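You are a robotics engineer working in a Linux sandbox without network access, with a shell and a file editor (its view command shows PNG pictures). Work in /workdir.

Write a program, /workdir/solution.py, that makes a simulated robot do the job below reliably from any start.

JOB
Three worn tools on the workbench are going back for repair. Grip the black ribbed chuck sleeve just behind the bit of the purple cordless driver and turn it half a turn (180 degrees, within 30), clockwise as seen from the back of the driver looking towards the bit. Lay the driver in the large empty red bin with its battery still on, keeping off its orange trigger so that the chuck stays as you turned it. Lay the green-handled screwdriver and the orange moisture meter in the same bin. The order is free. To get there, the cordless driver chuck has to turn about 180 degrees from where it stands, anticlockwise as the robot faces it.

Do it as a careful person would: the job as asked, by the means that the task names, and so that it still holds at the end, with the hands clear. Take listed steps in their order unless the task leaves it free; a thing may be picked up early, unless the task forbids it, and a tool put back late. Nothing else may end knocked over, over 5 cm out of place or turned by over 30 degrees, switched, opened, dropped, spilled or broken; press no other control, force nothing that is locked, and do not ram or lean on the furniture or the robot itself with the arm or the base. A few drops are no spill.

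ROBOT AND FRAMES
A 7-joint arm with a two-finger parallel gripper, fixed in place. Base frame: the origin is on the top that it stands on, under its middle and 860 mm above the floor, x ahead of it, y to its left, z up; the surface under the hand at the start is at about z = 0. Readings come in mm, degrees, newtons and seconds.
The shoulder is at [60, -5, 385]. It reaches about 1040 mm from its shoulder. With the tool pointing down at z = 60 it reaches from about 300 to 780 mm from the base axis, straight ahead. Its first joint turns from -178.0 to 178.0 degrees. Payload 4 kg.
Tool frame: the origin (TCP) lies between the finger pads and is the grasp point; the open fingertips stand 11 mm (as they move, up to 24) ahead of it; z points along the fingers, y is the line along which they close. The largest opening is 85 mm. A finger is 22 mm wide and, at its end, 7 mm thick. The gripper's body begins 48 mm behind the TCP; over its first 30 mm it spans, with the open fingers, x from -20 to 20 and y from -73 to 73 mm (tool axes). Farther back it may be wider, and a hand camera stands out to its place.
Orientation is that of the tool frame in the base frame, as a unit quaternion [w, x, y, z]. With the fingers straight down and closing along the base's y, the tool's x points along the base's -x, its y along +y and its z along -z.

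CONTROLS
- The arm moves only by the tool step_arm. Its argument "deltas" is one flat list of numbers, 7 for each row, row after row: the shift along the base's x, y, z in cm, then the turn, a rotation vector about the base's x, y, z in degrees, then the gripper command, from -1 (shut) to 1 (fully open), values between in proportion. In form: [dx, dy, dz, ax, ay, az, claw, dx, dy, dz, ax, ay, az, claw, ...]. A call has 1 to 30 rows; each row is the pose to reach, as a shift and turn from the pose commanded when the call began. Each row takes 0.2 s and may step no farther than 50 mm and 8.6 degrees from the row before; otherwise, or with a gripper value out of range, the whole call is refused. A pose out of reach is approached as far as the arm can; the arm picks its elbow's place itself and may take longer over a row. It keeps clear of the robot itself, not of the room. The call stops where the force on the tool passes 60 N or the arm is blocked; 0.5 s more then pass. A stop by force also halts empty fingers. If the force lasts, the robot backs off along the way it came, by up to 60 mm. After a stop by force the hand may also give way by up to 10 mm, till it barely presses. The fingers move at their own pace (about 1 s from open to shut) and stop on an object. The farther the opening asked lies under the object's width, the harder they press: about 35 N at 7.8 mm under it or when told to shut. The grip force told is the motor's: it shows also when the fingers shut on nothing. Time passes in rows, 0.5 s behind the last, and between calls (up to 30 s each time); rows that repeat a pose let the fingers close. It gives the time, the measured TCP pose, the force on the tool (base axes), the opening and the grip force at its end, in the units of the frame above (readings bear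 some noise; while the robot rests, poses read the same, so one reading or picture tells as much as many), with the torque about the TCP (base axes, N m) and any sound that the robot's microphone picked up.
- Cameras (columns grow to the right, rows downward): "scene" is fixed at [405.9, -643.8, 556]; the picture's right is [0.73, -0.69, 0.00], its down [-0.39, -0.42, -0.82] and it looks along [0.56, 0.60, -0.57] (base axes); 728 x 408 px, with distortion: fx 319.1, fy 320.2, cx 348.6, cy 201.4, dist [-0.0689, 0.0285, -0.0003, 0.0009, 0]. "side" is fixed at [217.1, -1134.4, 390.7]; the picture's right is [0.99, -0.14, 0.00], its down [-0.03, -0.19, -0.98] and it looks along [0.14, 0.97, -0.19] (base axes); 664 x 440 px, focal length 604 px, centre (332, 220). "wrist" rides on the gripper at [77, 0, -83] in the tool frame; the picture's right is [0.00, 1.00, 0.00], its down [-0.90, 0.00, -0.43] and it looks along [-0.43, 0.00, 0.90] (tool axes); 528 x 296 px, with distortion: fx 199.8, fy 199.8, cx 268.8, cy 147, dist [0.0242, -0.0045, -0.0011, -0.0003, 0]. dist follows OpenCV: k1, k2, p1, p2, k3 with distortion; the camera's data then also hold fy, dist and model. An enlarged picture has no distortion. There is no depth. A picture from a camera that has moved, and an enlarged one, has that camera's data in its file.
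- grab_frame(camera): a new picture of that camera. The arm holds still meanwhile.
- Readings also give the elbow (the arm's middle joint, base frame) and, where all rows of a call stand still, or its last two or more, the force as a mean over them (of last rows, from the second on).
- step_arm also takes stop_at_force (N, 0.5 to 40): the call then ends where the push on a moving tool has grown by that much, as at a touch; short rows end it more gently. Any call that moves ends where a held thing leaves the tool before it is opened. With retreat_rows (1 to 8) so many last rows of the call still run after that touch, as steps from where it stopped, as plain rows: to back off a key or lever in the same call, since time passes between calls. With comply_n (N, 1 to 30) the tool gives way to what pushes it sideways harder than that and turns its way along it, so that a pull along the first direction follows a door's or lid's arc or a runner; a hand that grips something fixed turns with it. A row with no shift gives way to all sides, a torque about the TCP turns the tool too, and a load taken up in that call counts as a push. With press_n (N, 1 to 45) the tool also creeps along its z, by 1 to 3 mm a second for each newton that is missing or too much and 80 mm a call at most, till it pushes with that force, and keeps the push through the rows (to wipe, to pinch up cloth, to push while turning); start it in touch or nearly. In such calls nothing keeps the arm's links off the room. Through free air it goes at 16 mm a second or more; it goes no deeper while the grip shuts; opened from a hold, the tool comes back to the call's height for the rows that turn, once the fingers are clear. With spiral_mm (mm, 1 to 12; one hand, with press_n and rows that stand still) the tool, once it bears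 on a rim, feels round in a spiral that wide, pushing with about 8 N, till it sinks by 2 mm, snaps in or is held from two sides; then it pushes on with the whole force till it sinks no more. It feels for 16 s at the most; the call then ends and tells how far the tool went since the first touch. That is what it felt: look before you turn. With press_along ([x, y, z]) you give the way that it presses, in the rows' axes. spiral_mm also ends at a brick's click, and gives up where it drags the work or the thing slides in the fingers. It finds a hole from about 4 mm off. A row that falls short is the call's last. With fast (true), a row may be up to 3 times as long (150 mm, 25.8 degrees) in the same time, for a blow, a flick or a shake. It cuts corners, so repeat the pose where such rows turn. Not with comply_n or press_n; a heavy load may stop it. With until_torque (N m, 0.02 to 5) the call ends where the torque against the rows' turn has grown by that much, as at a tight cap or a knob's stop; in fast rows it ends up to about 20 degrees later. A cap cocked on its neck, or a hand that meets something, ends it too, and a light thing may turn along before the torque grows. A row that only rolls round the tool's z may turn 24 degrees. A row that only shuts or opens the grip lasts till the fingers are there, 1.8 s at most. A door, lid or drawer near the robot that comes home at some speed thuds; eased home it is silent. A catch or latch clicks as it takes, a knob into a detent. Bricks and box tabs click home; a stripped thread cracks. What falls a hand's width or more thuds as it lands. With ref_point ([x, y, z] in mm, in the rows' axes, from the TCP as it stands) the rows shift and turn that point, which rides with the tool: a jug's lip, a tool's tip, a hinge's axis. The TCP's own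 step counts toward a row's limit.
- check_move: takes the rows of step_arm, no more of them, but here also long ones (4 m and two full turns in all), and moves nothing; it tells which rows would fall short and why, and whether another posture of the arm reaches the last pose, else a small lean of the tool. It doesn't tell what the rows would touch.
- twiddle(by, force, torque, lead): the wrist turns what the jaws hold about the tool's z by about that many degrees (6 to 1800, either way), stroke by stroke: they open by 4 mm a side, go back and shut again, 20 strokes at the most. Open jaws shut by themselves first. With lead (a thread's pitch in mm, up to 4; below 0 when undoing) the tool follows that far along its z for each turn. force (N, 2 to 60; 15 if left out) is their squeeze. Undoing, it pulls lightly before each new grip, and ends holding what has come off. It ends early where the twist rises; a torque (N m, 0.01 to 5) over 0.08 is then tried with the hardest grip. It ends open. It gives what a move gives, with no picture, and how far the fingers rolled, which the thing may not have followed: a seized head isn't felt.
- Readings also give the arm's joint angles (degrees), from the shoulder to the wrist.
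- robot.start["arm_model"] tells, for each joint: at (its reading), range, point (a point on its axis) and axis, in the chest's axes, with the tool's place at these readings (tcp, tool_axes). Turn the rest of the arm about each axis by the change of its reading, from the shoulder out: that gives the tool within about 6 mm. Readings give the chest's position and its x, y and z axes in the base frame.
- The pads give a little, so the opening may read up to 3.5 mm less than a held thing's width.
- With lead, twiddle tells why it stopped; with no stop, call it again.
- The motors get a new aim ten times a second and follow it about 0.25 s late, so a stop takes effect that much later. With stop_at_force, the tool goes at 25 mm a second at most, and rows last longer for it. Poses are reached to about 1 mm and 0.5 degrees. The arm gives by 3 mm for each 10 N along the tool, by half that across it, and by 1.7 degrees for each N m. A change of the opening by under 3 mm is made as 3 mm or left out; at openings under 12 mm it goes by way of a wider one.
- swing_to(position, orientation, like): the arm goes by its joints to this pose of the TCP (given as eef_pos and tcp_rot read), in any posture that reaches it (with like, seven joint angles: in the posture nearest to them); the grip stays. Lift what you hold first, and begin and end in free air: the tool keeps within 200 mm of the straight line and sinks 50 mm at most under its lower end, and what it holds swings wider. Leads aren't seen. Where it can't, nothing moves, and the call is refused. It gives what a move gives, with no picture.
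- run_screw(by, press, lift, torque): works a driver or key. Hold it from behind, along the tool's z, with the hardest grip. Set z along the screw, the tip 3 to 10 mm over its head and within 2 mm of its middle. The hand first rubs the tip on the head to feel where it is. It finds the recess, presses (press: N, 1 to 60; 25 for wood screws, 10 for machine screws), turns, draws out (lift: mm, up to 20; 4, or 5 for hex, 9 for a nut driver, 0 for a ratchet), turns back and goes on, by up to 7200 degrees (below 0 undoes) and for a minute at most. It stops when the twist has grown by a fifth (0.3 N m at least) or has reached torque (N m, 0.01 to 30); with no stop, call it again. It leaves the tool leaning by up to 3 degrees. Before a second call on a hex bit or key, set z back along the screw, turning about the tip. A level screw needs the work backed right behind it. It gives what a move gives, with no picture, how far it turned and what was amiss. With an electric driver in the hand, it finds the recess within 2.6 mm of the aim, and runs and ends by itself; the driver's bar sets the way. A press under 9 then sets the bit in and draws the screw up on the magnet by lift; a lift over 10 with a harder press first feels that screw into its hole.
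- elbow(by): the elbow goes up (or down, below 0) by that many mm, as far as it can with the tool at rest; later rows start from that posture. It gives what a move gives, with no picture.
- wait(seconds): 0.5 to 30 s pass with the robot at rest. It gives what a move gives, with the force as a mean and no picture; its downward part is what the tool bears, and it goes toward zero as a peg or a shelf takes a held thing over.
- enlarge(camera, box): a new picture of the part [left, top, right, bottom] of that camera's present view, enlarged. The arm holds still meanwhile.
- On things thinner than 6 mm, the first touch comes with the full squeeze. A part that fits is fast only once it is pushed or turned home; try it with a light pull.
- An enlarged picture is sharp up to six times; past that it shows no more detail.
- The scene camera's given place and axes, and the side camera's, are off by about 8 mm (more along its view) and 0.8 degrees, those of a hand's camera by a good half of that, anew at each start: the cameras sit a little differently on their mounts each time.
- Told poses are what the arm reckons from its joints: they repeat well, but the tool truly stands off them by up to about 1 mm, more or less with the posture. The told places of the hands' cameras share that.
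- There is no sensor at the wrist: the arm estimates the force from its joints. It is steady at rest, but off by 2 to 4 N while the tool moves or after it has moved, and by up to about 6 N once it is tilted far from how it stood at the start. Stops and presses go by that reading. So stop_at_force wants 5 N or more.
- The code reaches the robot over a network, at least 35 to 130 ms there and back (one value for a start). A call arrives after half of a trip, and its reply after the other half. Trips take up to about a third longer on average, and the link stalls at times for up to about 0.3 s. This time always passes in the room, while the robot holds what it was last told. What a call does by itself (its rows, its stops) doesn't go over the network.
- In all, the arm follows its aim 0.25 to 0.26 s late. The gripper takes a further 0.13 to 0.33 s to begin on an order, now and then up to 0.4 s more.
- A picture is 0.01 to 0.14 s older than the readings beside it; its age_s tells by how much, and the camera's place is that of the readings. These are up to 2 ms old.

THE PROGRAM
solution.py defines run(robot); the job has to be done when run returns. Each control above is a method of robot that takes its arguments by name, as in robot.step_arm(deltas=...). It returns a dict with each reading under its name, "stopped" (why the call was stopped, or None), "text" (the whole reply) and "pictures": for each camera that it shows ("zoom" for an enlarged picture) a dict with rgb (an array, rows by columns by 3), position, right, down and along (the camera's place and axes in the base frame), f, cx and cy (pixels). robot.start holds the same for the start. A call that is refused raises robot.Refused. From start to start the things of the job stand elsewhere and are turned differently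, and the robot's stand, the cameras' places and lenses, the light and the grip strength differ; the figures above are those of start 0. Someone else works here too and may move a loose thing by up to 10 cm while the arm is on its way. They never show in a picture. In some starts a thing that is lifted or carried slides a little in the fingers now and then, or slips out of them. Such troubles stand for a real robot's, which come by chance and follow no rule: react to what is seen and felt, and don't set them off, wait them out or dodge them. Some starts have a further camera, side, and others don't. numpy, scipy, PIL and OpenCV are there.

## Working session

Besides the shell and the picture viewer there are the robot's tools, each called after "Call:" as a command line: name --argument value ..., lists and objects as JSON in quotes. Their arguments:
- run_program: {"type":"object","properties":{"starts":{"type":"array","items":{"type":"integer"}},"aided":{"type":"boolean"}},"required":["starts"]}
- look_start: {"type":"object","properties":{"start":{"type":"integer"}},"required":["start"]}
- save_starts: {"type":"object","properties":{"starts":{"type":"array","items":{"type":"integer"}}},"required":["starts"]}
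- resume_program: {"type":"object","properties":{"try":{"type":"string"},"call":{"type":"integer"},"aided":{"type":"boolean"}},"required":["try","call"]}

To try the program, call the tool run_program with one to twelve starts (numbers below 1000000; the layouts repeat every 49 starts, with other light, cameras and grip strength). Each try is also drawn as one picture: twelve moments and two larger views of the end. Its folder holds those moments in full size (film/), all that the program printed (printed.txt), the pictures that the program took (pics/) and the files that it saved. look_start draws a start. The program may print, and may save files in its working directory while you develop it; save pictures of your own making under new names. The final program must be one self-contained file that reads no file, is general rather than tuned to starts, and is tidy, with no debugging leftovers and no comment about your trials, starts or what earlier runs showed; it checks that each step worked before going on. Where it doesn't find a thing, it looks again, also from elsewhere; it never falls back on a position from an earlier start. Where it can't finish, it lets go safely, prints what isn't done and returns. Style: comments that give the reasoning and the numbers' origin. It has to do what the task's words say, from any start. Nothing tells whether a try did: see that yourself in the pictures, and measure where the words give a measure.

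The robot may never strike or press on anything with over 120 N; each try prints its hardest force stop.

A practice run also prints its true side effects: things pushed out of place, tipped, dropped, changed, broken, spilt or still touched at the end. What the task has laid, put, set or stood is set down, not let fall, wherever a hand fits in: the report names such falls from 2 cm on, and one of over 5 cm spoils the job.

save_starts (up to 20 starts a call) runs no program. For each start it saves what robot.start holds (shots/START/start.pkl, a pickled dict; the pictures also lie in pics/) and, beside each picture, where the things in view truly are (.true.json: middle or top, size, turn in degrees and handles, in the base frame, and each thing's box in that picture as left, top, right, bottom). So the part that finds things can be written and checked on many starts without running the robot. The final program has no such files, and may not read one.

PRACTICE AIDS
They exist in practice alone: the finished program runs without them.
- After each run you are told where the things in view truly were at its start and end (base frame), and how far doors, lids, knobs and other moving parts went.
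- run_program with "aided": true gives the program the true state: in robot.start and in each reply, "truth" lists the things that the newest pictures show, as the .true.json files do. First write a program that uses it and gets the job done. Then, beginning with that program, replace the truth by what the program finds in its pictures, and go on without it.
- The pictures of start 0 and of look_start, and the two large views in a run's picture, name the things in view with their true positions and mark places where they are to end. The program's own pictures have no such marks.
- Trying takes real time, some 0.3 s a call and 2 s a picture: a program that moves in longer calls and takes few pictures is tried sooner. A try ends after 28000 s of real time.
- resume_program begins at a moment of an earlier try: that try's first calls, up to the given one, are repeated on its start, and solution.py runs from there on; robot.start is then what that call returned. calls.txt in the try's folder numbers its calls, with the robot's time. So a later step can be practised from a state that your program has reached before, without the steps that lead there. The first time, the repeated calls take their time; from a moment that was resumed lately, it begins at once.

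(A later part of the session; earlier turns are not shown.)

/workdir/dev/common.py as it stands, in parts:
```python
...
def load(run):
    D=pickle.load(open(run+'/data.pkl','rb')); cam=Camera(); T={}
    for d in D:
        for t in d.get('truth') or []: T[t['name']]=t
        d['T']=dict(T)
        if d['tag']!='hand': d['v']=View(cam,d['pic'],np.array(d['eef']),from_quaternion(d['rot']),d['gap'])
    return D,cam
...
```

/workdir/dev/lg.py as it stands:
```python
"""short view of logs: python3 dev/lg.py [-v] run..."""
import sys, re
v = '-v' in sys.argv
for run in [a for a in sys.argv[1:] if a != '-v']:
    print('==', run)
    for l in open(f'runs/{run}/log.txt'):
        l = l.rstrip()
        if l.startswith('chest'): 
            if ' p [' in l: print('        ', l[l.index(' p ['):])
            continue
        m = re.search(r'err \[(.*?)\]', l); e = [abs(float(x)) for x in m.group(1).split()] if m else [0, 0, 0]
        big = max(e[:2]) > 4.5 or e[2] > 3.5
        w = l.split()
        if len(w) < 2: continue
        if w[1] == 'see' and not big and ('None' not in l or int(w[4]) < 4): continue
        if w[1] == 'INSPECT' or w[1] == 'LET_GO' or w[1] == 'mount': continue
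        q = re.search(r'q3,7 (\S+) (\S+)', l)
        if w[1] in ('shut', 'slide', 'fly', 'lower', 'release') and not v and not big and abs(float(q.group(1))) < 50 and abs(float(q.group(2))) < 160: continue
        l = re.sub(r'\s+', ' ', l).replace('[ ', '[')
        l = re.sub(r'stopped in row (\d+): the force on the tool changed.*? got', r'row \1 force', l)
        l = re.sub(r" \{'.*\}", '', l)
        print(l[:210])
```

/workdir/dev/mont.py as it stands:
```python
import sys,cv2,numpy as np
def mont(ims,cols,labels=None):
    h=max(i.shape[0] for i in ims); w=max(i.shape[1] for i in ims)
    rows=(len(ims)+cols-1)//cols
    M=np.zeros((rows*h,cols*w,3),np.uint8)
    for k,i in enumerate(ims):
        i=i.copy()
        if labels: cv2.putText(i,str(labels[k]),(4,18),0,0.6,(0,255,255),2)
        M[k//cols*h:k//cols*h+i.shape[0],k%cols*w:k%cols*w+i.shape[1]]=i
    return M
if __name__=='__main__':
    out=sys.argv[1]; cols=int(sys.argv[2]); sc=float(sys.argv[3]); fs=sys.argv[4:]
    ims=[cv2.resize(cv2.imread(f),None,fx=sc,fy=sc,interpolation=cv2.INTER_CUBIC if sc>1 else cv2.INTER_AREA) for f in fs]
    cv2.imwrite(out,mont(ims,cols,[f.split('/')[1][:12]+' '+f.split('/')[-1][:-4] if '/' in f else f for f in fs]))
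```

```bash
cd /workdir && python3 dev/lg.py -v 028_start31 | cut -c1-215 | awk 'NR<=60' | grep -v "^ *[0-9]* \(release\|slide\)" 
```

```text
== 028_start31
 0 SURVEY #0
 78 WORK PLACE 37.02936240863928 [694.8 -30. -179.5] [7] 3s
 78 DRAG #38 score 24 bin spot [148. 46.7] az 90 lean 0 open 30 way 2 to [694.8 -30. -179.5] target None
 112 shut p [646.7 -48.7 75.7] att [-90.2 0.2 -0.2] F [0.4, -0.7, 1.3] gap 4.0 q3,7 1 -85 M [0.22, -0.13, -0.19] err [2.2 -0. 0.5]
 132 CARRY #52 score 15 screwdriver spot [15 0] az 0 lean 0 open 44 way 1 to [469.9 -89.4 99.8] target [738.4 -49.7 54.6]
 143 shut p [467.4 -73.2 26.7] att [100.9 0.1 -0.1] F [0.6, 0.0, 2.0] gap 33.1 q3,7 -39 49 M [0.15, 0.08, 0.03] err [-2.5 -0.1 0.8] z15 tilt0
 152 fly p [748.1 -37.3 102.8] att [56.1 -0.2 0.1] F [-0.2, 0.3, 0.6] gap 33.1 q3,7 -40 45 M [0.14, 0.06, 0.08] err [-2.4 1. -0.3] z91 tilt2
 152 see screwdriver pic 21 [738.1 -51.7 54.7] err [-4.7 0.3 -0.3] z90 tilt2
 158 lower p [748.8 -35.8 31.2] att [56.1 0.3 0.4] F [-1.3, -0.3, 4.8] gap 33.1 q3,7 -40 44 M [0.04, 0.05, -0.06] err [-5. 0.5 -0.7] z20 tilt2
 174 CARRY #75 score 3 meter spot [38 0] az 0 lean -13 open 76 way 1 to [370.5 392.2 -1.3] target [460.5 332.2 -1.3]
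 192 shut p [409.4 391.7 25.3] att [-1.5 -12.7 -0.3] F [0.2, -0.2, 1.8] gap 56.0 q3,7 -33 -64 M [-0.07, 0.1, -0.07] err [-3.3 0.1 0.7] z14 tilt0
 192 see meter pic 25 [368.2 391.5 -1.6] err [-4.8 -0.6 0.4] z14 tilt0
 198 fly p [501.4 332.3 68.5] att [-1.4 -12.9 0.2] F [1.5, -0.3, -0.3] gap 56.0 q3,7 -35 -52 M [0.01, 0.06, -0.08] err [-3.8 -0.9 0.5] z58 tilt0
 198 see meter pic 26 [459.4 332.6 -2. ] err [-4.6 -0.6 -0. ] z58 tilt0
 203 lower p [503. 332.8 25. ] att [-0.6 -12.9 -0.2] F [-0.6, -0.7, 3.5] gap 56.0 q3,7 -34 -52 M [-0.05, -0.19, -0.04] err [-5.8 -1. -0.2] z14 tilt0
 212 CARRY #94 score 12 meter spot [8 0] az 0 lean 13 open 76 way 1 to [464.7 333.5 -1.2] target [770.1 -120.1 41.6]
 217 see meter pic 28 [341.1 269. -20.6] err [-91.1 10.1 -15.6] z14 tilt0
 217 TROUBLE the meter does not show under the hand as it should
 227 CARRY #107 score 12 meter spot [8 0] az 0 lean 13 open 76 way 1 to [428.3 251.1 -5.8] target [770.1 -120.1 41.6]
 238 shut p [435.6 249.6 25.7] att [-5.1 13. -0.2] F [2.1, -2.4, 1.4] gap 56.0 q3,7 6 -108 M [0.41, 0.4, -0.03] err [-1.3 -0.3 -0.3] z14 tilt0
 250 fly p [774.8 -114.6 113.1] att [41.8 13. -0. ] F [-0.6, -1.1, 0.5] gap 56.0 q3,7 -54 38 M [0.31, -0.15, -0.05] err [-1.9 -1. -0.4] z96 tilt11
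 257 stop: row 6 force p [776.3, -112.7, 33.5] F [0.3, 0.1, 1.6] q [-27.1, 83.1, -50.1, 43.4, 46.4, 58.5, 35.0] gap 56.0
 257 lower p [776.3 -112.7 33.5] att [38.4 13.1 0. ] F [0.3, 0.1, 1.6] gap 56.0 q3,7 -50 35 M [0.29, -0.1, -0.22] err [-4.2 -2.3 3.5] z18 tilt0
 268 DRAG #128 score 23 driver spot [110 85] az 0 lean 0 open 57 way 2 to [617.2 394.7 -180. ] target None
 280 shut p [589.2 399.9 42.1] att [-179.9 0. 0.2] F [-0.2, 0.1, 2.4] gap 38.0 q3,7 -64 116 M [0.2, -0.1, -0.17] err [1. 1.5 0. ] z34 tilt90
 383 TURN_CHUCK #154
 396 shut p [511.2 306.8 41. ] att [0.7 0.3 30.1] F [-1.3, 2.7, 0.5] gap 40.3 q3,7 -2 46 M [0.21, 0.02, -0.3] err [1.3 0.4 0.3] z34 tilt90
 406 shut p [510.9 305.7 39.8] att [0.1 -0.2 29.5] F [0.3, -3.0, 1.1] gap 37.6 q3,7 -2 44 M [0.09, 0.35, 0.0] turned 60 true 60.7 err [0.3 -1.6 0.3] z34 tilt90
 416 shut p [511.1 306.3 40.3] att [0.5 -0.2 30.2] F [0.0, -0.7, 0.7] gap 40.3 q3,7 -3 44 M [0.13, -0.24, -0.18] turned 120 true 119.8 err [0.3 -0.6 0.3] z34 tilt90
 428 CARRY #175 score 14 driver spot [0 -2] az 84 lean -12 open 72 way 6 to [555.7 342.1 -186.7] target [620.8 -29.7 -3.4]
 440 shut p [621.5 395.7 36.3] att [-95.1 -11.9 0. ] F [-0.9, -2.1, 0.5] gap 43.9 q3,7 46 -95 M [0.53, -0.29, -0.35] turned 180 true 178.1 err [0.1 0.1 0.5] z34 tilt90
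 508 fly p [623.8 -32.2 122.5] att [79.4 -11.9 0.5] F [-2.1, -0.5, -14.6] gap 43.9 q3,7 23 84 M [0.27, 0.21, -0.15] turned 180 true 132.8 err [-3.5 -2.6 0.7] z89 tilt93
 508 see driver pic 42 [628.1 -19.5 -4.9] err [3.8 9.7 -0.3] z89 tilt93
 508 see bin pic 42 None
 522 fly p [552.8 349.8 81.4] att [-102. -11.5 -0.4] F [0.4, -1.0, -15.4] gap 43.9 q3,7 49 -88 M [0.23, -0.17, -0.02] turned 180 true 132.8 err [3. 8.8 -0.6] z45 tilt94
 525 stop: row 3 force p [562.4, 354.2, 72.3] F [0.0, -0.6, -11.2] q [54.8, 66.4, 48.0, 80.7, -68.7, 57.2, -88.9] gap 43.9
 526 stop: row 2 force p [560.9, 354.5, 71.6] F [-2.1, -1.9, -11.0] q [54.8, 66.4, 47.7, 80.6, -68.1, 57.1, -88.9] gap 43.9
 526 TROUBLE the driver met something 35 mm above its place
 527 stop: row 3 force p [561.9, 355.0, 70.6] F [-0.1, -1.1, -11.1] q [54.4, 66.4, 47.2, 80.4, -68.0, 56.9, -88.7] gap 43.9
 536 CARRY #206 score 14 driver spot [0 -2] az 84 lean -12 open 72 way 2 to [547.4 351.5 175.1] target [620.8 -29.7 -3.4]
 548 shut p [562. 352.1 36.5] att [-101.1 -12.1 0.1] F [2.5, -2.0, 1.0] gap 43.9 q3,7 44 -86 M [0.36, -0.06, -0.29] turned 180 true 132.8 err [0.8 0.4 0.8] z34 tilt90
 548 see driver pic 45 [567.2 351. 174.6] err [-5.2 0.2 0.3] z34 tilt90
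 576 fly p [626.4 -31.6 124.1] att [80.8 -12.5 0.5] F [-0.4, -1.4, -14.2] gap 43.9 q3,7 23 85 M [0.3, 0.14, -0.16] turned 180 true 132.8 err [-5.7 0.9 -0.6] z121 tilt89
```

View /workdir/runs/028_start31/film.png

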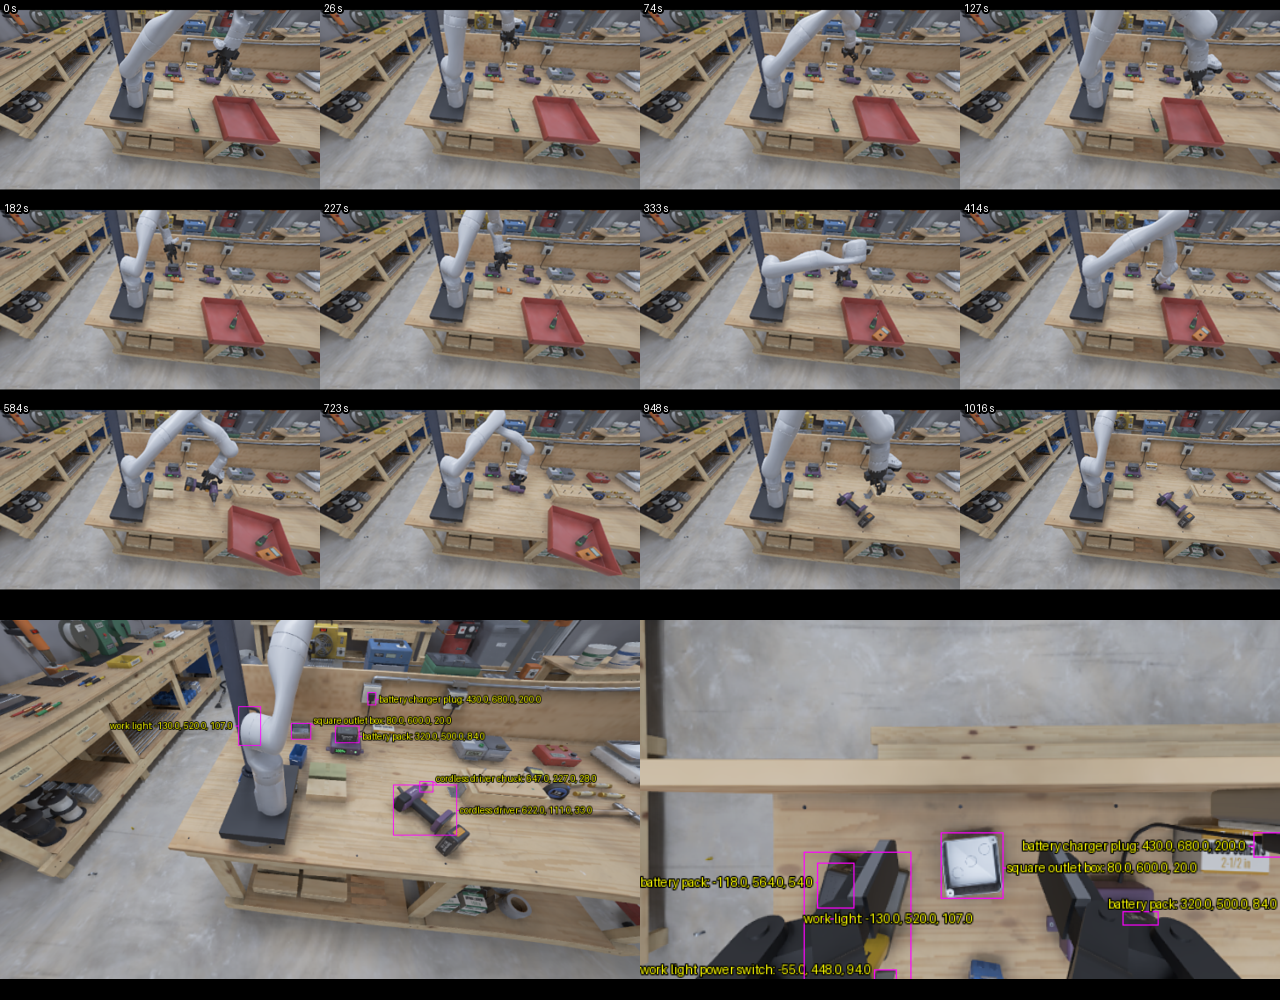

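```bash
cd /workdir && cat dev/r6.py; python3 - <<'EOF'
import pickle
for run in ('028_start31','028_start33'):
    d=pickle.load(open(f'runs/{run}/data.pkl','rb'))['data']
    for k,x in enumerate(d):
        if any(l[6]=='driver' for l in x.get('located',[])):
            T=x['T']; print(run,k,int(x['t']),x['p'].round(),'drv',T['cordless driver']['centre'],T['cordless driver']['tilt'],'chuck',T['cordless driver chuck']['pivot'],T['cordless driver chuck']['axis'],'pack',T.get('battery pack',{}).get('centre'),'bin',T['bad parts bin']['top'])
EOF
python3 dev/lg.py -v 028_start33 | cut -c1-215 | grep -v "^ *[0-9]* \(release\|slide\)" | awk '/TURN_CHUCK/{f=1} f' | head -32
```

```text
# python3 dev/r6.py run:pic ...   true green / fit red
from common import *
ims=[]; cache={}
for a in sys.argv[1:]:
    run,k=a.split(':'); k=int(k)
    if run not in cache: cache[run]=loadrun('runs/'+run)
    d=cache[run][0][k]; it=[]
    for name,last,h,r,aa,poses,held in d.get('located',[]):
        it+=[(name,d['true'][name],h,(0,255,0)),(name,r,h,(0,0,255))]
        if d['true'][name] is not None:
            v=d['v']
            if name=='bin': v=v.behind([placed(part,poses[t])+(max(d['p'][2]-37,0) if t==held else 4)*Z for t in TOOLS if t in poses for part in SOLIDS[t]])
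            s,c,seen=tally(v,name,d['true'][name],h)
            print(a,name,'quality at truth',np.array(quality([v],name,d['true'][name],h)),'seen %.2f'%seen,{COLOURS[i]:(round(s[i]/c[i],2),int(c[i])) for i in range(len(c)) if c[i]})
    im=shown(d['v'],it,1.2); cv2.putText(im,a,(5,20),0,.6,(255,0,0),2); ims.append(im)
cv2.imwrite('dev/m1.png',grid(ims,2))
028_start31 41 439 [622. 396.  36.] drv [607.0, 377.0, 34.0] 90 chuck [523.0, 309.0, 34.0] [-1.0, -0.01, 0.0] pack [320.0, 500.0, 84.0] bin [696.0, -28.0, 4.0]
028_start31 42 508 [624. -32. 122.] drv [639.0, -12.0, 89.0] 93 chuck [729.0, 48.0, 89.0] [1.0, -0.08, -0.03] pack [624.0, -133.0, 84.0] bin [841.0, -124.0, 4.0]
028_start31 45 547 [562. 352.  36.] drv [546.0, 335.0, 34.0] 90 chuck [455.0, 277.0, 34.0] [-1.0, 0.1, 0.0] pack [320.0, 500.0, 84.0] bin [841.0, -124.0, 4.0]
028_start31 46 576 [626. -32. 124.] drv [641.0, -15.0, 121.0] 89 chuck [730.0, 48.0, 118.0] [1.0, -0.05, -0.02] pack [630.0, -136.0, 123.0] bin [841.0, -124.0, 4.0]
028_start31 49 618 [543. 353.  36.] drv [527.0, 335.0, 34.0] 90 chuck [436.0, 277.0, 34.0] [-1.0, 0.1, 0.0] pack [320.0, 500.0, 84.0] bin [841.0, -124.0, 4.0]
028_start31 50 630 [621. -32. 117.] drv [636.0, -13.0, 114.0] 88 chuck [725.0, 49.0, 110.0] [1.0, -0.06, -0.02] pack [624.0, -135.0, 117.0] bin [841.0, -124.0, 4.0]
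028_start31 53 665 [543. 353.  37.] drv [527.0, 335.0, 34.0] 90 chuck [436.0, 276.0, 34.0] [-1.0, 0.09, 0.0] pack [320.0, 500.0, 84.0] bin [841.0, -124.0, 4.0]
028_start31 54 677 [620. -30. 113.] drv [634.0, -11.0, 105.0] 89 chuck [723.0, 51.0, 102.0] [1.0, -0.06, -0.03] pack [622.0, -133.0, 106.0] bin [841.0, -124.0, 4.0]
028_start31 57 716 [543. 354.  37.] drv [528.0, 336.0, 34.0] 90 chuck [438.0, 276.0, 34.0] [-1.0, 0.07, 0.0] pack [320.0, 500.0, 84.0] bin [841.0, -124.0, 4.0]
028_start31 58 745 [624. -31. 122.] drv [639.0, -14.0, 118.0] 90 chuck [728.0, 49.0, 116.0] [1.0, -0.05, -0.01] pack [627.0, -135.0, 118.0] bin [841.0, -124.0, 4.0]
028_start31 61 787 [529. 340.  36.] drv [514.0, 322.0, 34.0] 90 chuck [424.0, 261.0, 34.0] [-1.0, 0.07, 0.0] pack [320.0, 500.0, 84.0] bin [841.0, -124.0, 4.0]
028_start31 62 803 [622. -32. 120.] drv [637.0, -14.0, 117.0] 90 chuck [725.0, 50.0, 115.0] [1.0, -0.04, -0.02] pack [627.0, -135.0, 118.0] bin [841.0, -124.0, 4.0]
028_start31 65 845 [528. 340.  38.] drv [512.0, 321.0, 34.0] 90 chuck [422.0, 260.0, 34.0] [-1.0, 0.08, 0.0] pack [320.0, 500.0, 84.0] bin [841.0, -124.0, 4.0]
028_start31 66 856 [621. -31. 122.] drv [636.0, -12.0, 118.0] 90 chuck [724.0, 51.0, 117.0] [1.0, -0.05, -0.01] pack [624.0, -133.0, 118.0] bin [841.0, -124.0, 4.0]
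028_start31 69 892 [528. 339.  37.] drv [512.0, 320.0, 34.0] 90 chuck [422.0, 260.0, 34.0] [-1.0, 0.08, 0.0] pack [320.0, 500.0, 84.0] bin [841.0, -124.0, 4.0]
028_start33 45 475 [620. 396.  38.] drv [606.0, 379.0, 34.0] 90 chuck [520.0, 312.0, 34.0] [-1.0, 0.0, 0.0] pack [320.0, 500.0, 84.0] bin [612.0, -37.0, 4.0]
028_start33 46 548 [615.  25. 121.] drv [635.0, 10.0, 95.0] 91 chuck [699.0, -78.0, 97.0] [-0.04, -1.0, 0.01] pack [514.0, 20.0, 92.0] bin [643.0, -209.0, 3.0]
028_start33 49 580 [548. 324.  37.] drv [534.0, 306.0, 34.0] 90 chuck [448.0, 240.0, 34.0] [-1.0, 0.01, 0.0] pack [320.0, 500.0, 84.0] bin [643.0, -209.0, 3.0]
028_start33 50 601 [614.  27. 122.] drv [632.0, 11.0, 118.0] 90 chuck [694.0, -77.0, 118.0] [-0.05, -1.0, 0.0] pack [510.0, 23.0, 119.0] bin [643.0, -209.0, 3.0]
028_start33 53 637 [546. 314.  38.] drv [532.0, 295.0, 34.0] 90 chuck [446.0, 228.0, 34.0] [-1.0, 0.01, 0.0] pack [320.0, 500.0, 84.0] bin [643.0, -209.0, 3.0]
028_start33 54 657 [612.  30. 121.] drv [630.0, 15.0, 113.0] 90 chuck [693.0, -73.0, 113.0] [-0.05, -1.0, -0.01] pack [509.0, 26.0, 112.0] bin [643.0, -209.0, 3.0]
028_start33 57 692 [534. 303.  37.] drv [520.0, 283.0, 34.0] 90 chuck [433.0, 218.0, 34.0] [-1.0, 0.03, 0.0] pack [320.0, 500.0, 84.0] bin [643.0, -209.0, 3.0]
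028_start33 58 701 [612.  30. 122.] drv [631.0, 15.0, 118.0] 90 chuck [693.0, -74.0, 118.0] [-0.06, -1.0, -0.01] pack [509.0, 26.0, 118.0] bin [643.0, -209.0, 3.0]
028_start33 61 734 [534. 300.  37.] drv [519.0, 281.0, 34.0] 90 chuck [433.0, 216.0, 34.0] [-1.0, 0.02, 0.0] pack [320.0, 500.0, 84.0] bin [643.0, -209.0, 3.0]
028_start33 62 759 [612.  29. 121.] drv [630.0, 14.0, 112.0] 92 chuck [693.0, -75.0, 113.0] [-0.05, -1.0, -0.01] pack [509.0, 24.0, 108.0] bin [643.0, -209.0, 3.0]
028_start33 65 793 [520. 300.  37.] drv [508.0, 279.0, 34.0] 90 chuck [431.0, 203.0, 34.0] [-0.99, -0.11, 0.0] pack [320.0, 500.0, 84.0] bin [643.0, -209.0, 3.0]
028_start33 66 802 [612.  30. 121.] drv [630.0, 15.0, 118.0] 90 chuck [692.0, -74.0, 118.0] [-0.06, -1.0, 0.01] pack [509.0, 26.0, 118.0] bin [643.0, -209.0, 3.0]
028_start33 69 837 [521. 299.  37.] drv [509.0, 279.0, 34.0] 90 chuck [432.0, 203.0, 34.0] [-0.99, -0.11, 0.0] pack [320.0, 500.0, 84.0] bin [643.0, -209.0, 3.0]
028_start33 70 847 [615.  27. 122.] drv [632.0, 12.0, 117.0] 90 chuck [696.0, -75.0, 116.0] [-0.04, -1.0, -0.01] pack [510.0, 22.0, 117.0] bin [643.0, -209.0, 3.0]
028_start33 73 884 [523. 300.  36.] drv [510.0, 280.0, 34.0] 90 chuck [432.0, 205.0, 34.0] [-1.0, -0.09, 0.0] pack [320.0, 500.0, 84.0] bin [643.0, -209.0, 3.0]
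028_start33 74 892 [613.  30. 121.] drv [631.0, 14.0, 113.0] 91 chuck [693.0, -74.0, 114.0] [-0.06, -1.0, -0.01] pack [509.0, 26.0, 111.0] bin [643.0, -209.0, 3.0]
028_start33 77 926 [524. 299.  37.] drv [512.0, 278.0, 34.0] 90 chuck [434.0, 203.0, 34.0] [-0.99, -0.1, 0.0] pack [320.0, 500.0, 84.0] bin [643.0, -209.0, 3.0]
028_start33 78 935 [614.  30. 123.] drv [632.0, 15.0, 120.0] 91 chuck [695.0, -73.0, 120.0] [-0.05, -1.0, 0.0] pack [511.0, 26.0, 119.0] bin [643.0, -209.0, 3.0]
028_start33 81 970 [525. 297.  37.] drv [514.0, 278.0, 34.0] 90 chuck [437.0, 201.0, 34.0] [-0.99, -0.12, 0.0] pack [320.0, 500.0, 84.0] bin [643.0, -209.0, 3.0]
028_start33 82 981 [615.  26. 120.] drv [631.0, 11.0, 117.0] 90 chuck [694.0, -77.0, 116.0] [-0.05, -1.0, 0.0] pack [510.0, 23.0, 118.0] bin [643.0, -209.0, 3.0]
028_start33 85 1017 [525. 298.  37.] drv [513.0, 277.0, 34.0] 90 chuck [437.0, 199.0, 34.0] [-0.99, -0.12, 0.0] pack [320.0, 500.0, 84.0] bin [643.0, -209.0, 3.0]
028_start33 86 1026 [613.  29. 122.] drv [631.0, 14.0, 119.0] 89 chuck [692.0, -75.0, 119.0] [-0.07, -1.0, 0.01] pack [510.0, 27.0, 121.0] bin [643.0, -209.0, 3.0]
028_start33 89 1060 [524. 296.  36.] drv [513.0, 275.0, 34.0] 90 chuck [438.0, 196.0, 34.0] [-0.99, -0.14, 0.0] pack [320.0, 500.0, 84.0] bin [643.0, -209.0, 3.0]
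028_start33 90 1070 [612.  29. 121.] drv [630.0, 14.0, 110.0] 91 chuck [693.0, -75.0, 110.0] [-0.05, -1.0, -0.01] pack [509.0, 25.0, 107.0] bin [643.0, -209.0, 3.0]
028_start33 93 1105 [526. 293.  38.] drv [514.0, 273.0, 34.0] 90 chuck [438.0, 195.0, 34.0] [-0.99, -0.13, 0.0] pack [320.0, 500.0, 84.0] bin [643.0, -209.0, 3.0]
028_start33 94 1116 [614.  26. 121.] drv [631.0, 11.0, 117.0] 90 chuck [694.0, -77.0, 117.0] [-0.05, -1.0, 0.0] pack [510.0, 22.0, 118.0] bin [643.0, -209.0, 3.0]
 417 TURN_CHUCK #174
 431 shut p [512.1 309.6 41.6] att [0.4 0.1 30.2] F [1.2, 2.3, 2.6] gap 40.6 q3,7 -41 -39 M [-0.09, -0.07, -0.09] err [-1.1 1.2 -0.3] z34 tilt90
 442 shut p [512. 309.1 40.3] att [0.1 -0.2 29.9] F [1.2, -3.1, 2.3] gap 37.4 q3,7 -41 -39 M [-0.11, -0.06, -0.24] turned 60 true 60.3 err [-1.2 -0.8 0.3] z34 tilt90
 452 shut p [512.1 309.3 41.3] att [0.4 -0.2 30.6] F [0.1, 1.0, 5.7] gap 41.0 q3,7 -42 -37 M [-0.31, 0.13, 0.14] turned 120 true 120.2 err [-1.2 -0.8 0.3] z34 tilt90
 463 CARRY #195 score 21 driver spot [0 -2] az 84 lean 0 open 72 way 7 to [541.8 317.8 -179.7] target [616.1 29. -93.2]
 475 shut p [619.8 396.5 37.7] att [-95.8 -0.1 0.2] F [3.5, -0.1, 2.4] gap 44.1 q3,7 -4 -133 M [0.15, -0.12, 0.02] turned 181 true 179.7 err [-0. 2. 0.3] z34 tilt90
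 548 fly p [614.9 25.3 120.9] att [-8.5 0.4 -0.4] F [-0.8, 0.3, -7.2] gap 44.1 q3,7 -28 -34 M [-0.07, -0.61, 0.07] turned 181 true 143.5 err [-3. -1.6 -0.8] z95 tilt91
 548 see driver pic 46 [620.6 19.6 -91. ] err [4.6 2.8 1.3] z95 tilt91
 548 see bin pic 46 None
 555 HEARD heard: thud, thud, thud, thud #217
 556 fly p [542.6 322.4 82.7] att [-97.4 -0.7 0. ] F [-0.5, -0.5, -12.5] gap 44.1 q3,7 -5 -134 M [0.3, -0.22, -0.09] turned 181 true 154.5 err [5.6 3.5 1.2] z48 tilt95
 559 stop: row 3 force p [547.2, 326.7, 75.2] F [-0.7, -1.9, 5.4] q [31.2, 58.8, -4.6, 75.5, 5.3, 45.5, -134.5] gap 20.7
 560 stop: row 2 force p [548.6, 325.9, 74.9] F [-0.6, -2.3, 1.4] q [31.6, 58.9, -4.0, 75.4, 5.3, 45.5, -134.6] gap 0.0
 560 TROUBLE the driver met something 38 mm above its place
 568 CARRY #226 score 21 driver spot [0 -2] az 84 lean 0 open 72 way 2 to [548. 310.8 179.6] target [616.1 29. -93.2]
 581 shut p [547.7 323.9 36.8] att [-96.6 0.2 0.3] F [3.7, -0.5, 1.3] gap 44.1 q3,7 -3 -134 M [-0.05, 0.06, -0.3] turned 181 true 154.5 err [0.6 2.1 0.2] z34 tilt90
 601 fly p [614.4 27.4 121.6] att [-8.9 -0.3 -0.4] F [0.9, -0.8, -13.5] gap 44.1 q3,7 -29 -35 M [0.09, -0.05, -0.02] turned 181 true 154.5 err [-2.1 1.9 -0.3] z119 tilt90
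 601 see bin pic 50 None
 610 fly p [546.2 311.7 91.9] att [-96.2 0.2 0.1] F [0.3, 0.1, -16.6] gap 44.1 q3,7 -4 -132 M [-0.05, -0.38, 0.02] turned 181 true 154.5 err [-1.3 0.8 -0.4] z89 tilt90
 616 lower p [547.1 312.5 37.1] att [-96.6 -0.1 -0.1] F [-1.0, 0.2, -0.3] gap 44.1 q3,7 -3 -132 M [-0.56, -0.22, -0.03] turned 181 true 154.5 err [-0.5 1.6 0.3] z34 tilt90
 616 TROUBLE the bin is no longer where it was
 625 CARRY #249 score 18 driver spot [0 -2] az 84 lean 12 open 72 way 2 to [532.8 298. 179.4] target [616.1 29. -93.2]
 637 shut p [546.5 314. 37.6] att [-96. 11.7 -0.2] F [2.8, -0.1, 1.0] gap 44.5 q3,7 2 -138 M [-0.01, -0.35, -0.12] turned 181 true 154.5 err [0.1 0.6 0.5] z34 tilt90
 658 fly p [611.8 30.2 120.9] att [-9.3 11.4 0.1] F [1.6, -1.0, -13.8] gap 44.1 q3,7 -22 -46 M [0.2, 0.05, 0.12] turned 181 true 154.5 err [-0.7 2.8 -0.5] z113 tilt90
 658 see bin pic 54 None
 664 fly p [532.6 301.5 105.5] att [-96.8 12.5 -0.2] F [0.1, 0.5, -15.8] gap 44.1 q3,7 2 -138 M [-0.17, -0.31, -0.11] turned 181 true 154.5 err [-0. 0.4 1. ] z87 tilt92
 668 stop: row 7 force p [532.9, 301.6, 52.6] F [0.8, 0.8, -10.2] q [37.7, 63.3, 2.2, 70.5, 7.0, 54.6, -138.3] gap 44.1
 671 stop: row 6 force p [533.3, 302.0, 52.7] F [-1.6, 1.1, -10.5] q [38.5, 63.6, 3.0, 69.8, 6.9, 55.4, -138.6] gap 44.1
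 671 lower p [533.3 302. 52.7] att [-97.4 12. -0.3] F [-1.6, 1.1, -10.5] gap 44.1 q3,7 3 -139 M [-0.25, -0.63, 0.29] turned 181 true 154.5 err [1.4 1.9 0.3] z34 tilt90
 671 TROUBLE the bin is no longer where it was
 672 stop: row 2 force p [533.7, 302.0, 52.7] F [-1.2, 1.7, -11.0] q [38.5, 63.6, 3.2, 69.7, 6.6, 55.4, -138.5] gap 44.1
 680 CARRY #272 score 18 driver spot [0 -2] az 84 lean 12 open 72 way 1 to [532.3 299.1 179.2] target [616.1 29. -93.2]
```

```bash
cd /workdir && ls runs/028_start31 runs/028_start31/pics | head -24; ls runs/028_start31/pics | wc -l; sed -n 175,200p runs/028_start31/calls.txt | cut -c1-150; python3 - <<'EOF'
import pickle,glob
for run in sorted(glob.glob('runs/02[3458]*/data.pkl')):
    d=pickle.load(open(run,'rb'))['data']; out=[]
    for k,x in enumerate(d):
        for l in x.get('located',[])[:1]:
            if l[6] and l[6]!='bin' and l[2]>12:
                t=x['T'][dict(driver='cordless driver',meter='moisture meter',screwdriver='cross screwdriver')[l[6]]]
                z0=dict(driver=34,meter=14,screwdriver=15)[l[6]]
                out.append('%s %.0f/%d'%(l[6][0],l[2]+z0-t['centre'][2],t['tilt']-90*(l[6]=='driver')))
    print(run[5:-9],' '.join(out[:14]))
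EOF
```

```text
runs/028_start31:
calls.txt
data.pkl
film
film.png
log.txt
pics
printed.txt
solution.py

runs/028_start31/pics:
000_scene.json
000_scene.png
000_side.json
000_side.png
000_wrist.json
000_wrist.png
005_wrist.json
005_wrist.png
008_wrist.json
008_wrist.png
010_wrist.json
010_wrist.png
013_wrist.json
186
175 427.6 s grab_frame
176 431.4 s step_arm
177 433.1 s step_arm
178 433.1 s grab_frame
179 434.2 s step_arm
180 437.3 s step_arm
181 439.5 s step_arm
182 439.5 s grab_frame
183 446.2 s step_arm
184 452.7 s step_arm
185 459.3 s step_arm
186 465.8 s step_arm
187 472.4 s step_arm
188 478.9 s step_arm
189 485.5 s step_arm
190 492.0 s step_arm
191 493.4 s step_arm
192 495.6 s step_arm
193 502.2 s step_arm
194 508.2 s step_arm
195 508.3 s grab_frame
196 515.5 s step_arm
197 522.0 s step_arm
198 523.1 s step_arm
199 524.6 s step_arm
200 525.8 s step_arm
023_start0 s 0/0 m -0/0 d 1/0
023_start11 s 1/1 m 1/0 d 0/-1
023_start4 s -0/0 m 0/0 s -0/1 m 1/1 d 0/-1
023_start7 m 0/0
025_start1 s 0/1 s 1/1 m -1/0 d 0/0
025_start10 s -0/1 m 0/1 m -0/1 d 1/0
025_start16 s -0/0 s -1/1 m -0/0 d 1/0
025_start24 s 0/0 m 1/0 d 1/-2
025_start3 m 0/0 s -29/34 m -0/0
025_start35 m 15/0 s 0/1 m 1/0 d 5/-2
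025_start37 s -0/0 m 0/1 d 0/0
025_start5 s 1/0 s 1/4 m 1/0 d 8/-1
025_start7 m 1/1 s 1/0 m 3/5 d 6/-1
025_start9 s 0/0 s 0/1 m 1/0 m 1/1 m -1/0 m -0/0 m -1/1 m 0/1 m 1/0 m 0/0 m 0/0 m 0/0 m -0/0 m -1/0
028_start2 s 0/0 m -0/1 d 2/-1
028_start23 s -0/1 m 0/0 d 1/0
028_start25 s 2/4 m -1/0 d 7/0
028_start3 m -0/0
028_start31 s 1/2 m -1/0 m 6/11 d 31/3 d 0/-1 d -0/-2 d 5/-1 d 1/0 d 0/0 d 1/0
028_start33 s -1/1 s -1/1 m 18/0 d 23/1 d 1/0 d 5/0 d 1/0 d 6/2 d 0/0 d 2/0 d 5/1 d -0/1 d 0/0 d 0/-1
028_start39 m -0/1 s -0/2 m 3/4 d 6/-1
028_start9 s 1/0 s 0/0 m -1/0 d 2/-1
```

```bash
cd /workdir && python3 dev/lg.py -v 028_start31 | cut -c1-215 | awk '$1>=885' ; python3 dev/lg.py -v 028_start3 | cut -c1-200 | grep -v "release\|slide\|shut" | head -30;  python3 dev/r6.py 028_start31:41 028_start31:42 028_start33:46 028_start33:50
```

```text
== 028_start31
 892 shut p [527.7 339.1 37.2] att [79.1 -0. 0.3] F [-0.6, 0.1, 3.3] gap 43.9 q3,7 5 49 M [-0.2, 0.12, 0.1] turned 180 true 132.8 err [-0.6 -0.5 -0.2] z34 tilt90
 892 slide p [527.7 339.1 37.2] att [79.1 -0. 0.3] F [-0.6, 0.1, 3.3] gap 43.9 q3,7 5 49 M [-0.2, 0.12, 0.1] turned 180 true 132.8 err [0.2 -0.5 -0.2] z34 tilt90
 902 stop: stopped in row 30: the held thing left the tool; the commanded pose is now the measured one p [625.1, 60.7, 129.5] F [-1.4, 1.3, 1.8] q [26.4, 56.5, 38.7, 80.2, -38.4, 56.8, -36.7] gap 0.0
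 902 TROUBLE the arm stopped at [625. 61. 130.]: stopped in row 30: the held thing left the tool; the commanded pose is now the measured one
 904 release p [622.9 63. 127.1] att [-57.4 -0.3 -0.4] F [-4.8, 1.0, 1.5] gap 57.6 q3,7 38 -37 M [0.28, 0.05, 0.22] turned 180 true 130.7
 910 see screwdriver pic 70 None
 910 see driver pic 70 [626.1 91.1 46.3] err [-3.7 5.1 -2.3] z61 tilt71
 910 CARRY #352 score 3 driver spot [0 -2] az 84 lean 19 open 72 way 3 to [600.1 91.1 46.3] target [620.8 -29.7 -3.4]
 922 stop: row 5 force p [629.6, 92.2, 73.1] F [-1.1, -0.2, 0.7] q [-6.0, 67.3, -17.2, 61.2, 1.3, 64.1, 128.8] gap 72.0
 923 stop: row 3 force p [628.8, 93.8, 67.4] F [-2.8, 1.7, 2.2] q [-6.0, 67.5, -17.4, 61.9, 1.5, 62.8, 128.8] gap 72.0
 923 TROUBLE a finger met something beside the driver
 929 see driver pic 72 [624.8 92.4 46.3] err [-3.6 7. -2.3] z61 tilt71
 929 CARRY #362 score 1 driver spot [0 -2] az 84 lean 19 open 72 way 2 to [611.8 92.4 38.3] target [620.8 -29.7 -3.4]
 937 stop: row 4 force p [629.7, 89.0, 77.0] F [-1.8, 1.2, 1.7] q [-6.9, 67.3, -18.6, 60.9, 2.6, 64.8, 128.3] gap 72.0
 938 HEARD heard: pop #368
 938 stop: row 2 force p [631.1, 88.7, 74.4] F [-0.7, -0.6, 1.1] q [-6.7, 68.0, -18.6, 59.8, 2.7, 65.6, 128.1] gap 72.0
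 938 TROUBLE a finger met something beside the driver
 939 HEARD heard: thud, thud, thud #369
 949 see screwdriver pic 74 None
 949 see meter pic 74 None
 949 see bin pic 74 None
 949 SEARCH #373 bin
 950 see bin pic 75 None
 953 see bin pic 76 None
 956 see bin pic 77 None
 960 see bin pic 78 None
 964 see bin pic 79 None
 967 see bin pic 80 None
 972 see bin pic 81 None
 976 see bin pic 82 None
 979 see bin pic 83 None
 983 see bin pic 84 None
 987 see bin pic 85 None
 997 see bin pic 86 None
 1000 see bin pic 87 None
 1013 see bin pic 88 None
 1016 see bin pic 89 None
 1016 END turned 180.0364006921555 true 133.5 home [792.8 -2. -179.5] cpu 64
== 028_start3
 0 SURVEY #0
 10 see bin pic 0 [522.6 530.1 -142.3] err [-8.3 -6.4 -0.3]
 21 see driver pic 2 [152.8 845.7 -134.8] err [-7.4 -4.8 0.2] z34 tilt90
 95 WORK PLACE 44.34057182695031 [491.6 477.3 -141.8] [6] 4s
 95 CARRY #45 score 9 meter spot [38 0] az 0 lean -38 open 76 way 1 to [315.7 409.2 143.1] target [225.7 409.2 143.1]
 131 see meter pic 18 [321. 407.5 143.1] err [-5.6 -2.5 1.1] z14 tilt0
 142 fly p [191.6 426.8 45.6] att [147.2 -37.8 0.2] F [-1.8, -0.4, -2.5] gap 56.6 q3,7 -46 6 M [0.0, -0.17, 0.28] err [0.7 -4. -3.1] z34 tilt0
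 142 see meter pic 20 [231. 404.6 143.6] err [-6. -3.6 -2.4] z34 tilt0
 146 lower p [186.6 431.9 25.6] att [146.7 -38.1 -0.1] F [-0.5, -0.2, 3.2] gap 56.6 q3,7 -46 5 M [0.26, 0.33, 0.26] err [-6. -3.2 -2.8] z14 tilt0
 170 DRAG #69 score 25 bin spot [148. 46.7] az 90 lean 0 open 30 way 2 to [491.6 477.3 -141.8] target None
 204 CARRY #83 score 19 screwdriver spot [34 0] az 0 lean -13 open 54 way 1 to [154.1 182.8 38.7] target [572.7 404.6 128.1]
 213 see screwdriver pic 26 None
 213 TROUBLE the screwdriver does not show under the hand as it should
 343 DRAG #152 score 25 bin spot [148. 23.3] az 90 lean 0 open 30 way 2 to [520.5 509.3 -141.9] target None
 364 END turned 0.0 true -0.0 home [519.5 518.8 -141.8] cpu 122
028_start31:41 driver quality at truth [0.68 0.31] seen 0.31 {'orange': (np.float64(0.29), 2686), 'purple': (np.float64(0.66), 39644), 'dark': (np.float64(0.73), 39440)}
028_start31:42 driver quality at truth [0.03 0.29] seen 0.29 {'orange': (np.float64(-0.67), 3029), 'purple': (np.float64(0.01), 35983), 'dark': (np.float64(0.11), 37747)}
028_start31:42 bin quality at truth [0.2  0.13] seen 0.13 {'red': (np.float64(0.2), 13481)}
028_start33:46 driver quality at truth [0.26 0.33] seen 0.33 {'orange': (np.float64(-0.44), 3071), 'purple': (np.float64(0.31), 27983), 'dark': (np.float64(0.28), 33510)}
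028_start33:46 bin quality at truth [0.27 0.17] seen 0.17 {'red': (np.float64(0.27), 17844)}
028_start33:50 driver quality at truth [0.8  0.35] seen 0.35 {'orange': (np.float64(0.09), 2985), 'purple': (np.float64(0.88), 30538), 'dark': (np.float64(0.79), 35109)}
028_start33:50 bin quality at truth [-1.    0.16] seen 0.16 {'red': (np.float64(-1.0), 16667)}
```

View /workdir/dev/m1.png

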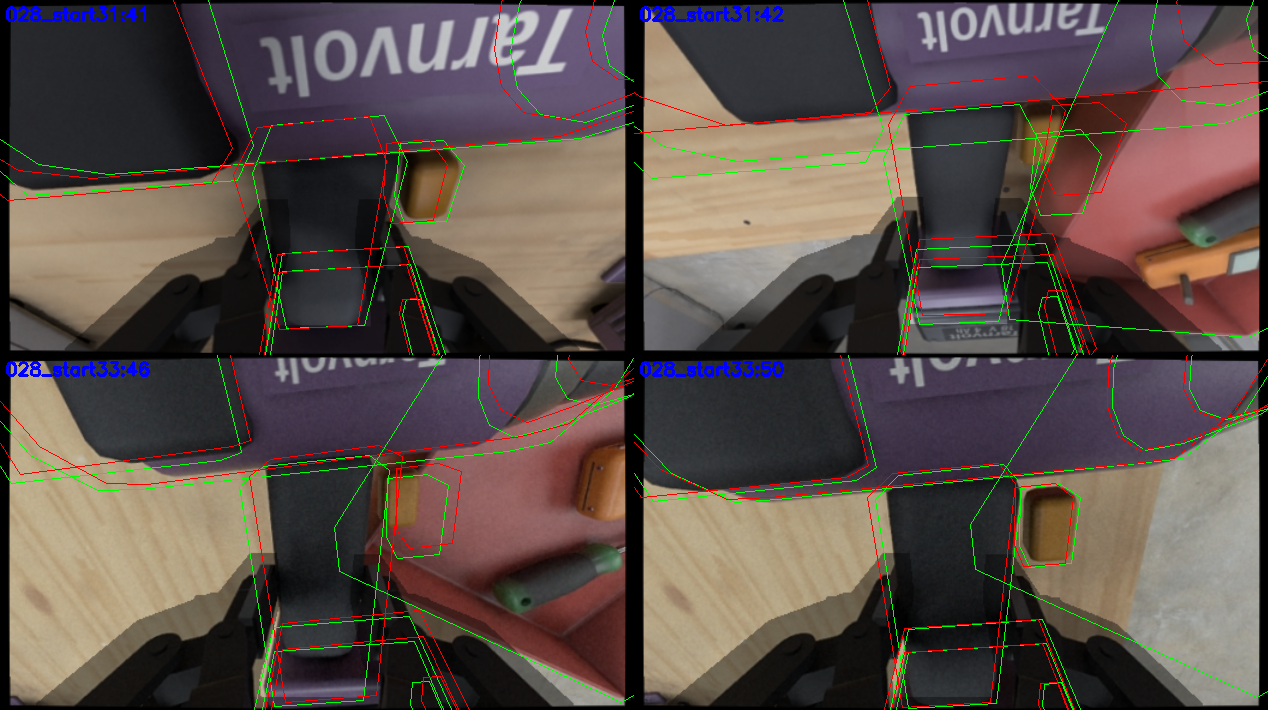

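```bash
cd /workdir && cat dev/common.py | cut -c1-220; tail -n +1 runs/028_start3/log.txt | awk '$1>=200 && $1<240' | cut -c1-160; tail -1 runs/028_start3/log.txt | cut -c1-400
```

```text
import pickle,sys,time,glob
import numpy as np
np.set_printoptions(precision=2,suppress=True,linewidth=200)
for f in sorted(glob.glob('src/[a-z]_*.py')): exec(compile(open(f).read(),f,'exec'))
from mont import mont
def load(run):
    D=pickle.load(open(run+'/data.pkl','rb')); cam=Camera(); T={}
    for d in D:
        for t in d.get('truth') or []: T[t['name']]=t
        d['T']=dict(T)
        if d['tag']!='hand': d['v']=View(cam,d['pic'],np.array(d['eef']),from_quaternion(d['rot']),d['gap'])
    return D,cam
RUNS=['runs/009_start%d'%s for s in (7,9,10,24,33,37)]
def bgr(a): return np.clip(a,0,255).astype(np.uint8)[:,:,::-1].copy()
def loadc(run):
    D,cam=load(run); w,m=pickle.load(open('dev/calib.pkl','rb'))[run]; cam.wood=w; cam.set_mount(m); return D,cam
def tpose(T,n):
    if n=='driver':
        c=T['cordless driver chuck']; a=bearing(c['axis']); return compose((c['pivot'][0],c['pivot'][1],a),(-99,-85,0))
    if n=='meter':
        t=T['moisture meter']; return np.array([*t['centre'][:2],wrap(t['yaw']+90)])
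    if n=='screwdriver':
        t=T['cross screwdriver']; return np.array([*t['handles'][0][:2],t['yaw']])
    t=T['bad parts bin']; return np.array([*t['top'][:2],t['yaw']])
def ortho(v,pose,z,xr,yr,s=3,step=20):
    gx,gy=np.meshgrid(np.arange(xr[0],xr[1],1/s),np.arange(yr[1],yr[0],-1/s))
    im=bgr(v.sample(v.rgb,placed(np.dstack([gx,gy,gx*0+z]),pose))*1.15)
    for x in range(xr[0],xr[1],step):
        for y in range(yr[1],yr[0],-step):
            cv2.circle(im,(int((x-xr[0])*s),int((yr[1]-y)*s)),2 if x%100==0 and y%100==0 else 1,(0,0,255) if x==0 or y==0 else (0,255,255),-1)
    cv2.putText(im,'z%d cam %s'%(z,placed(v.place,inverse(pose)).round()),(4,14),0,.5,(255,0,0),1)
    return im
def loadrun(run):
    D=pickle.load(open(run+'/data.pkl','rb')); cam=Camera(); cam.__dict__.update(D['cam'])
    bench=None
    if D['bench']: bench=Bench.__new__(Bench); bench.__dict__.update(D['bench'])
    for d in D['data']: d['v']=View(cam,d['pic'],d['p'],d['R'],d['gap'])
    return D['data'],cam,bench
def outline(im,v,name,pose,h,col,s):
    for c,part in MODELS[name]:
        uv=np.clip((v.project(placed(part,pose)+h*Z)+.5)*s,-5000,5000).astype(np.int32)
        cv2.polylines(im,[cv2.convexHull(uv)],True,col,1)
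def shown(v,items,s=1.5,mask=True):
    im=bgr(v.rgb); 
    if mask: u=v.usable(); im[~u]=(im[~u]*.6).astype(np.uint8)
    im=cv2.resize(im,None,fx=s,fy=s)
    for name,pose,h,col in items:
        if pose is not None: outline(im,v,name,pose,h,col,s)
    return im
def grid(ims,n):
    ims=list(ims); ims+=[ims[0]*0]*(-len(ims)%n)
    return np.vstack([np.hstack(ims[i:i+n]) for i in range(0,len(ims),n)])
  204      see meter pic 25 [219.7 410.5 144.2] err [-0.3 -0.8 -1.8] z14 tilt0
  204      see screwdriver pic 25 [154.1 182.8  38.7] err [ 0.6  0.6 -1.3] z15 tilt0
  204 CARRY #83 score 19 screwdriver spot [34  0] az 0 lean -13 open 54 way 1 to [154.1 182.8  38.7] target [572.7 404.6 128.1]
  213      see screwdriver pic 26 None 
  213   TROUBLE the screwdriver does not show under the hand as it should
  213 LET_GO #87
  214 INSPECT #88 screwdriver
  222      see meter pic 27 [219.9 410.3 145.3] err [-0.6 -0.8 -0.7] z14 tilt0
  222      see screwdriver pic 27 [ 98.  230.6  40.8] err [-3.9  0.1 -0.2] z15 tilt0
  226      see meter pic 28 [219.5 409.7 145.3] err [-0.6 -0.  -0.7] z14 tilt0
  226      see screwdriver pic 28 [100.3 232.5  40.3] err [-0.9  0.1 -0.7] z15 tilt0
  226 LET_GO #96
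  232 INSPECT #97 screwdriver
  234      see meter pic 29 [219.9 410.8 146.3] err [-0.3 -1.2  0.3] z14 tilt0
  234      see screwdriver pic 29 [100.9 233.   40.3] err [-0.1  0.1 -0.7] z15 tilt0
  234 LET_GO #100
  364 END turned 0.0 true -0.0 home [ 519.5  518.8 -141.8] {'bin': array([ 521.8,  509.1, -141.9]), 'driver': array([ 153.1,  835.9, -135. ]), 'screwdriver': array([100.9, 233. ,  40. ]), 'meter': array([221. , 410.5, 145.3])} cpu 122
```

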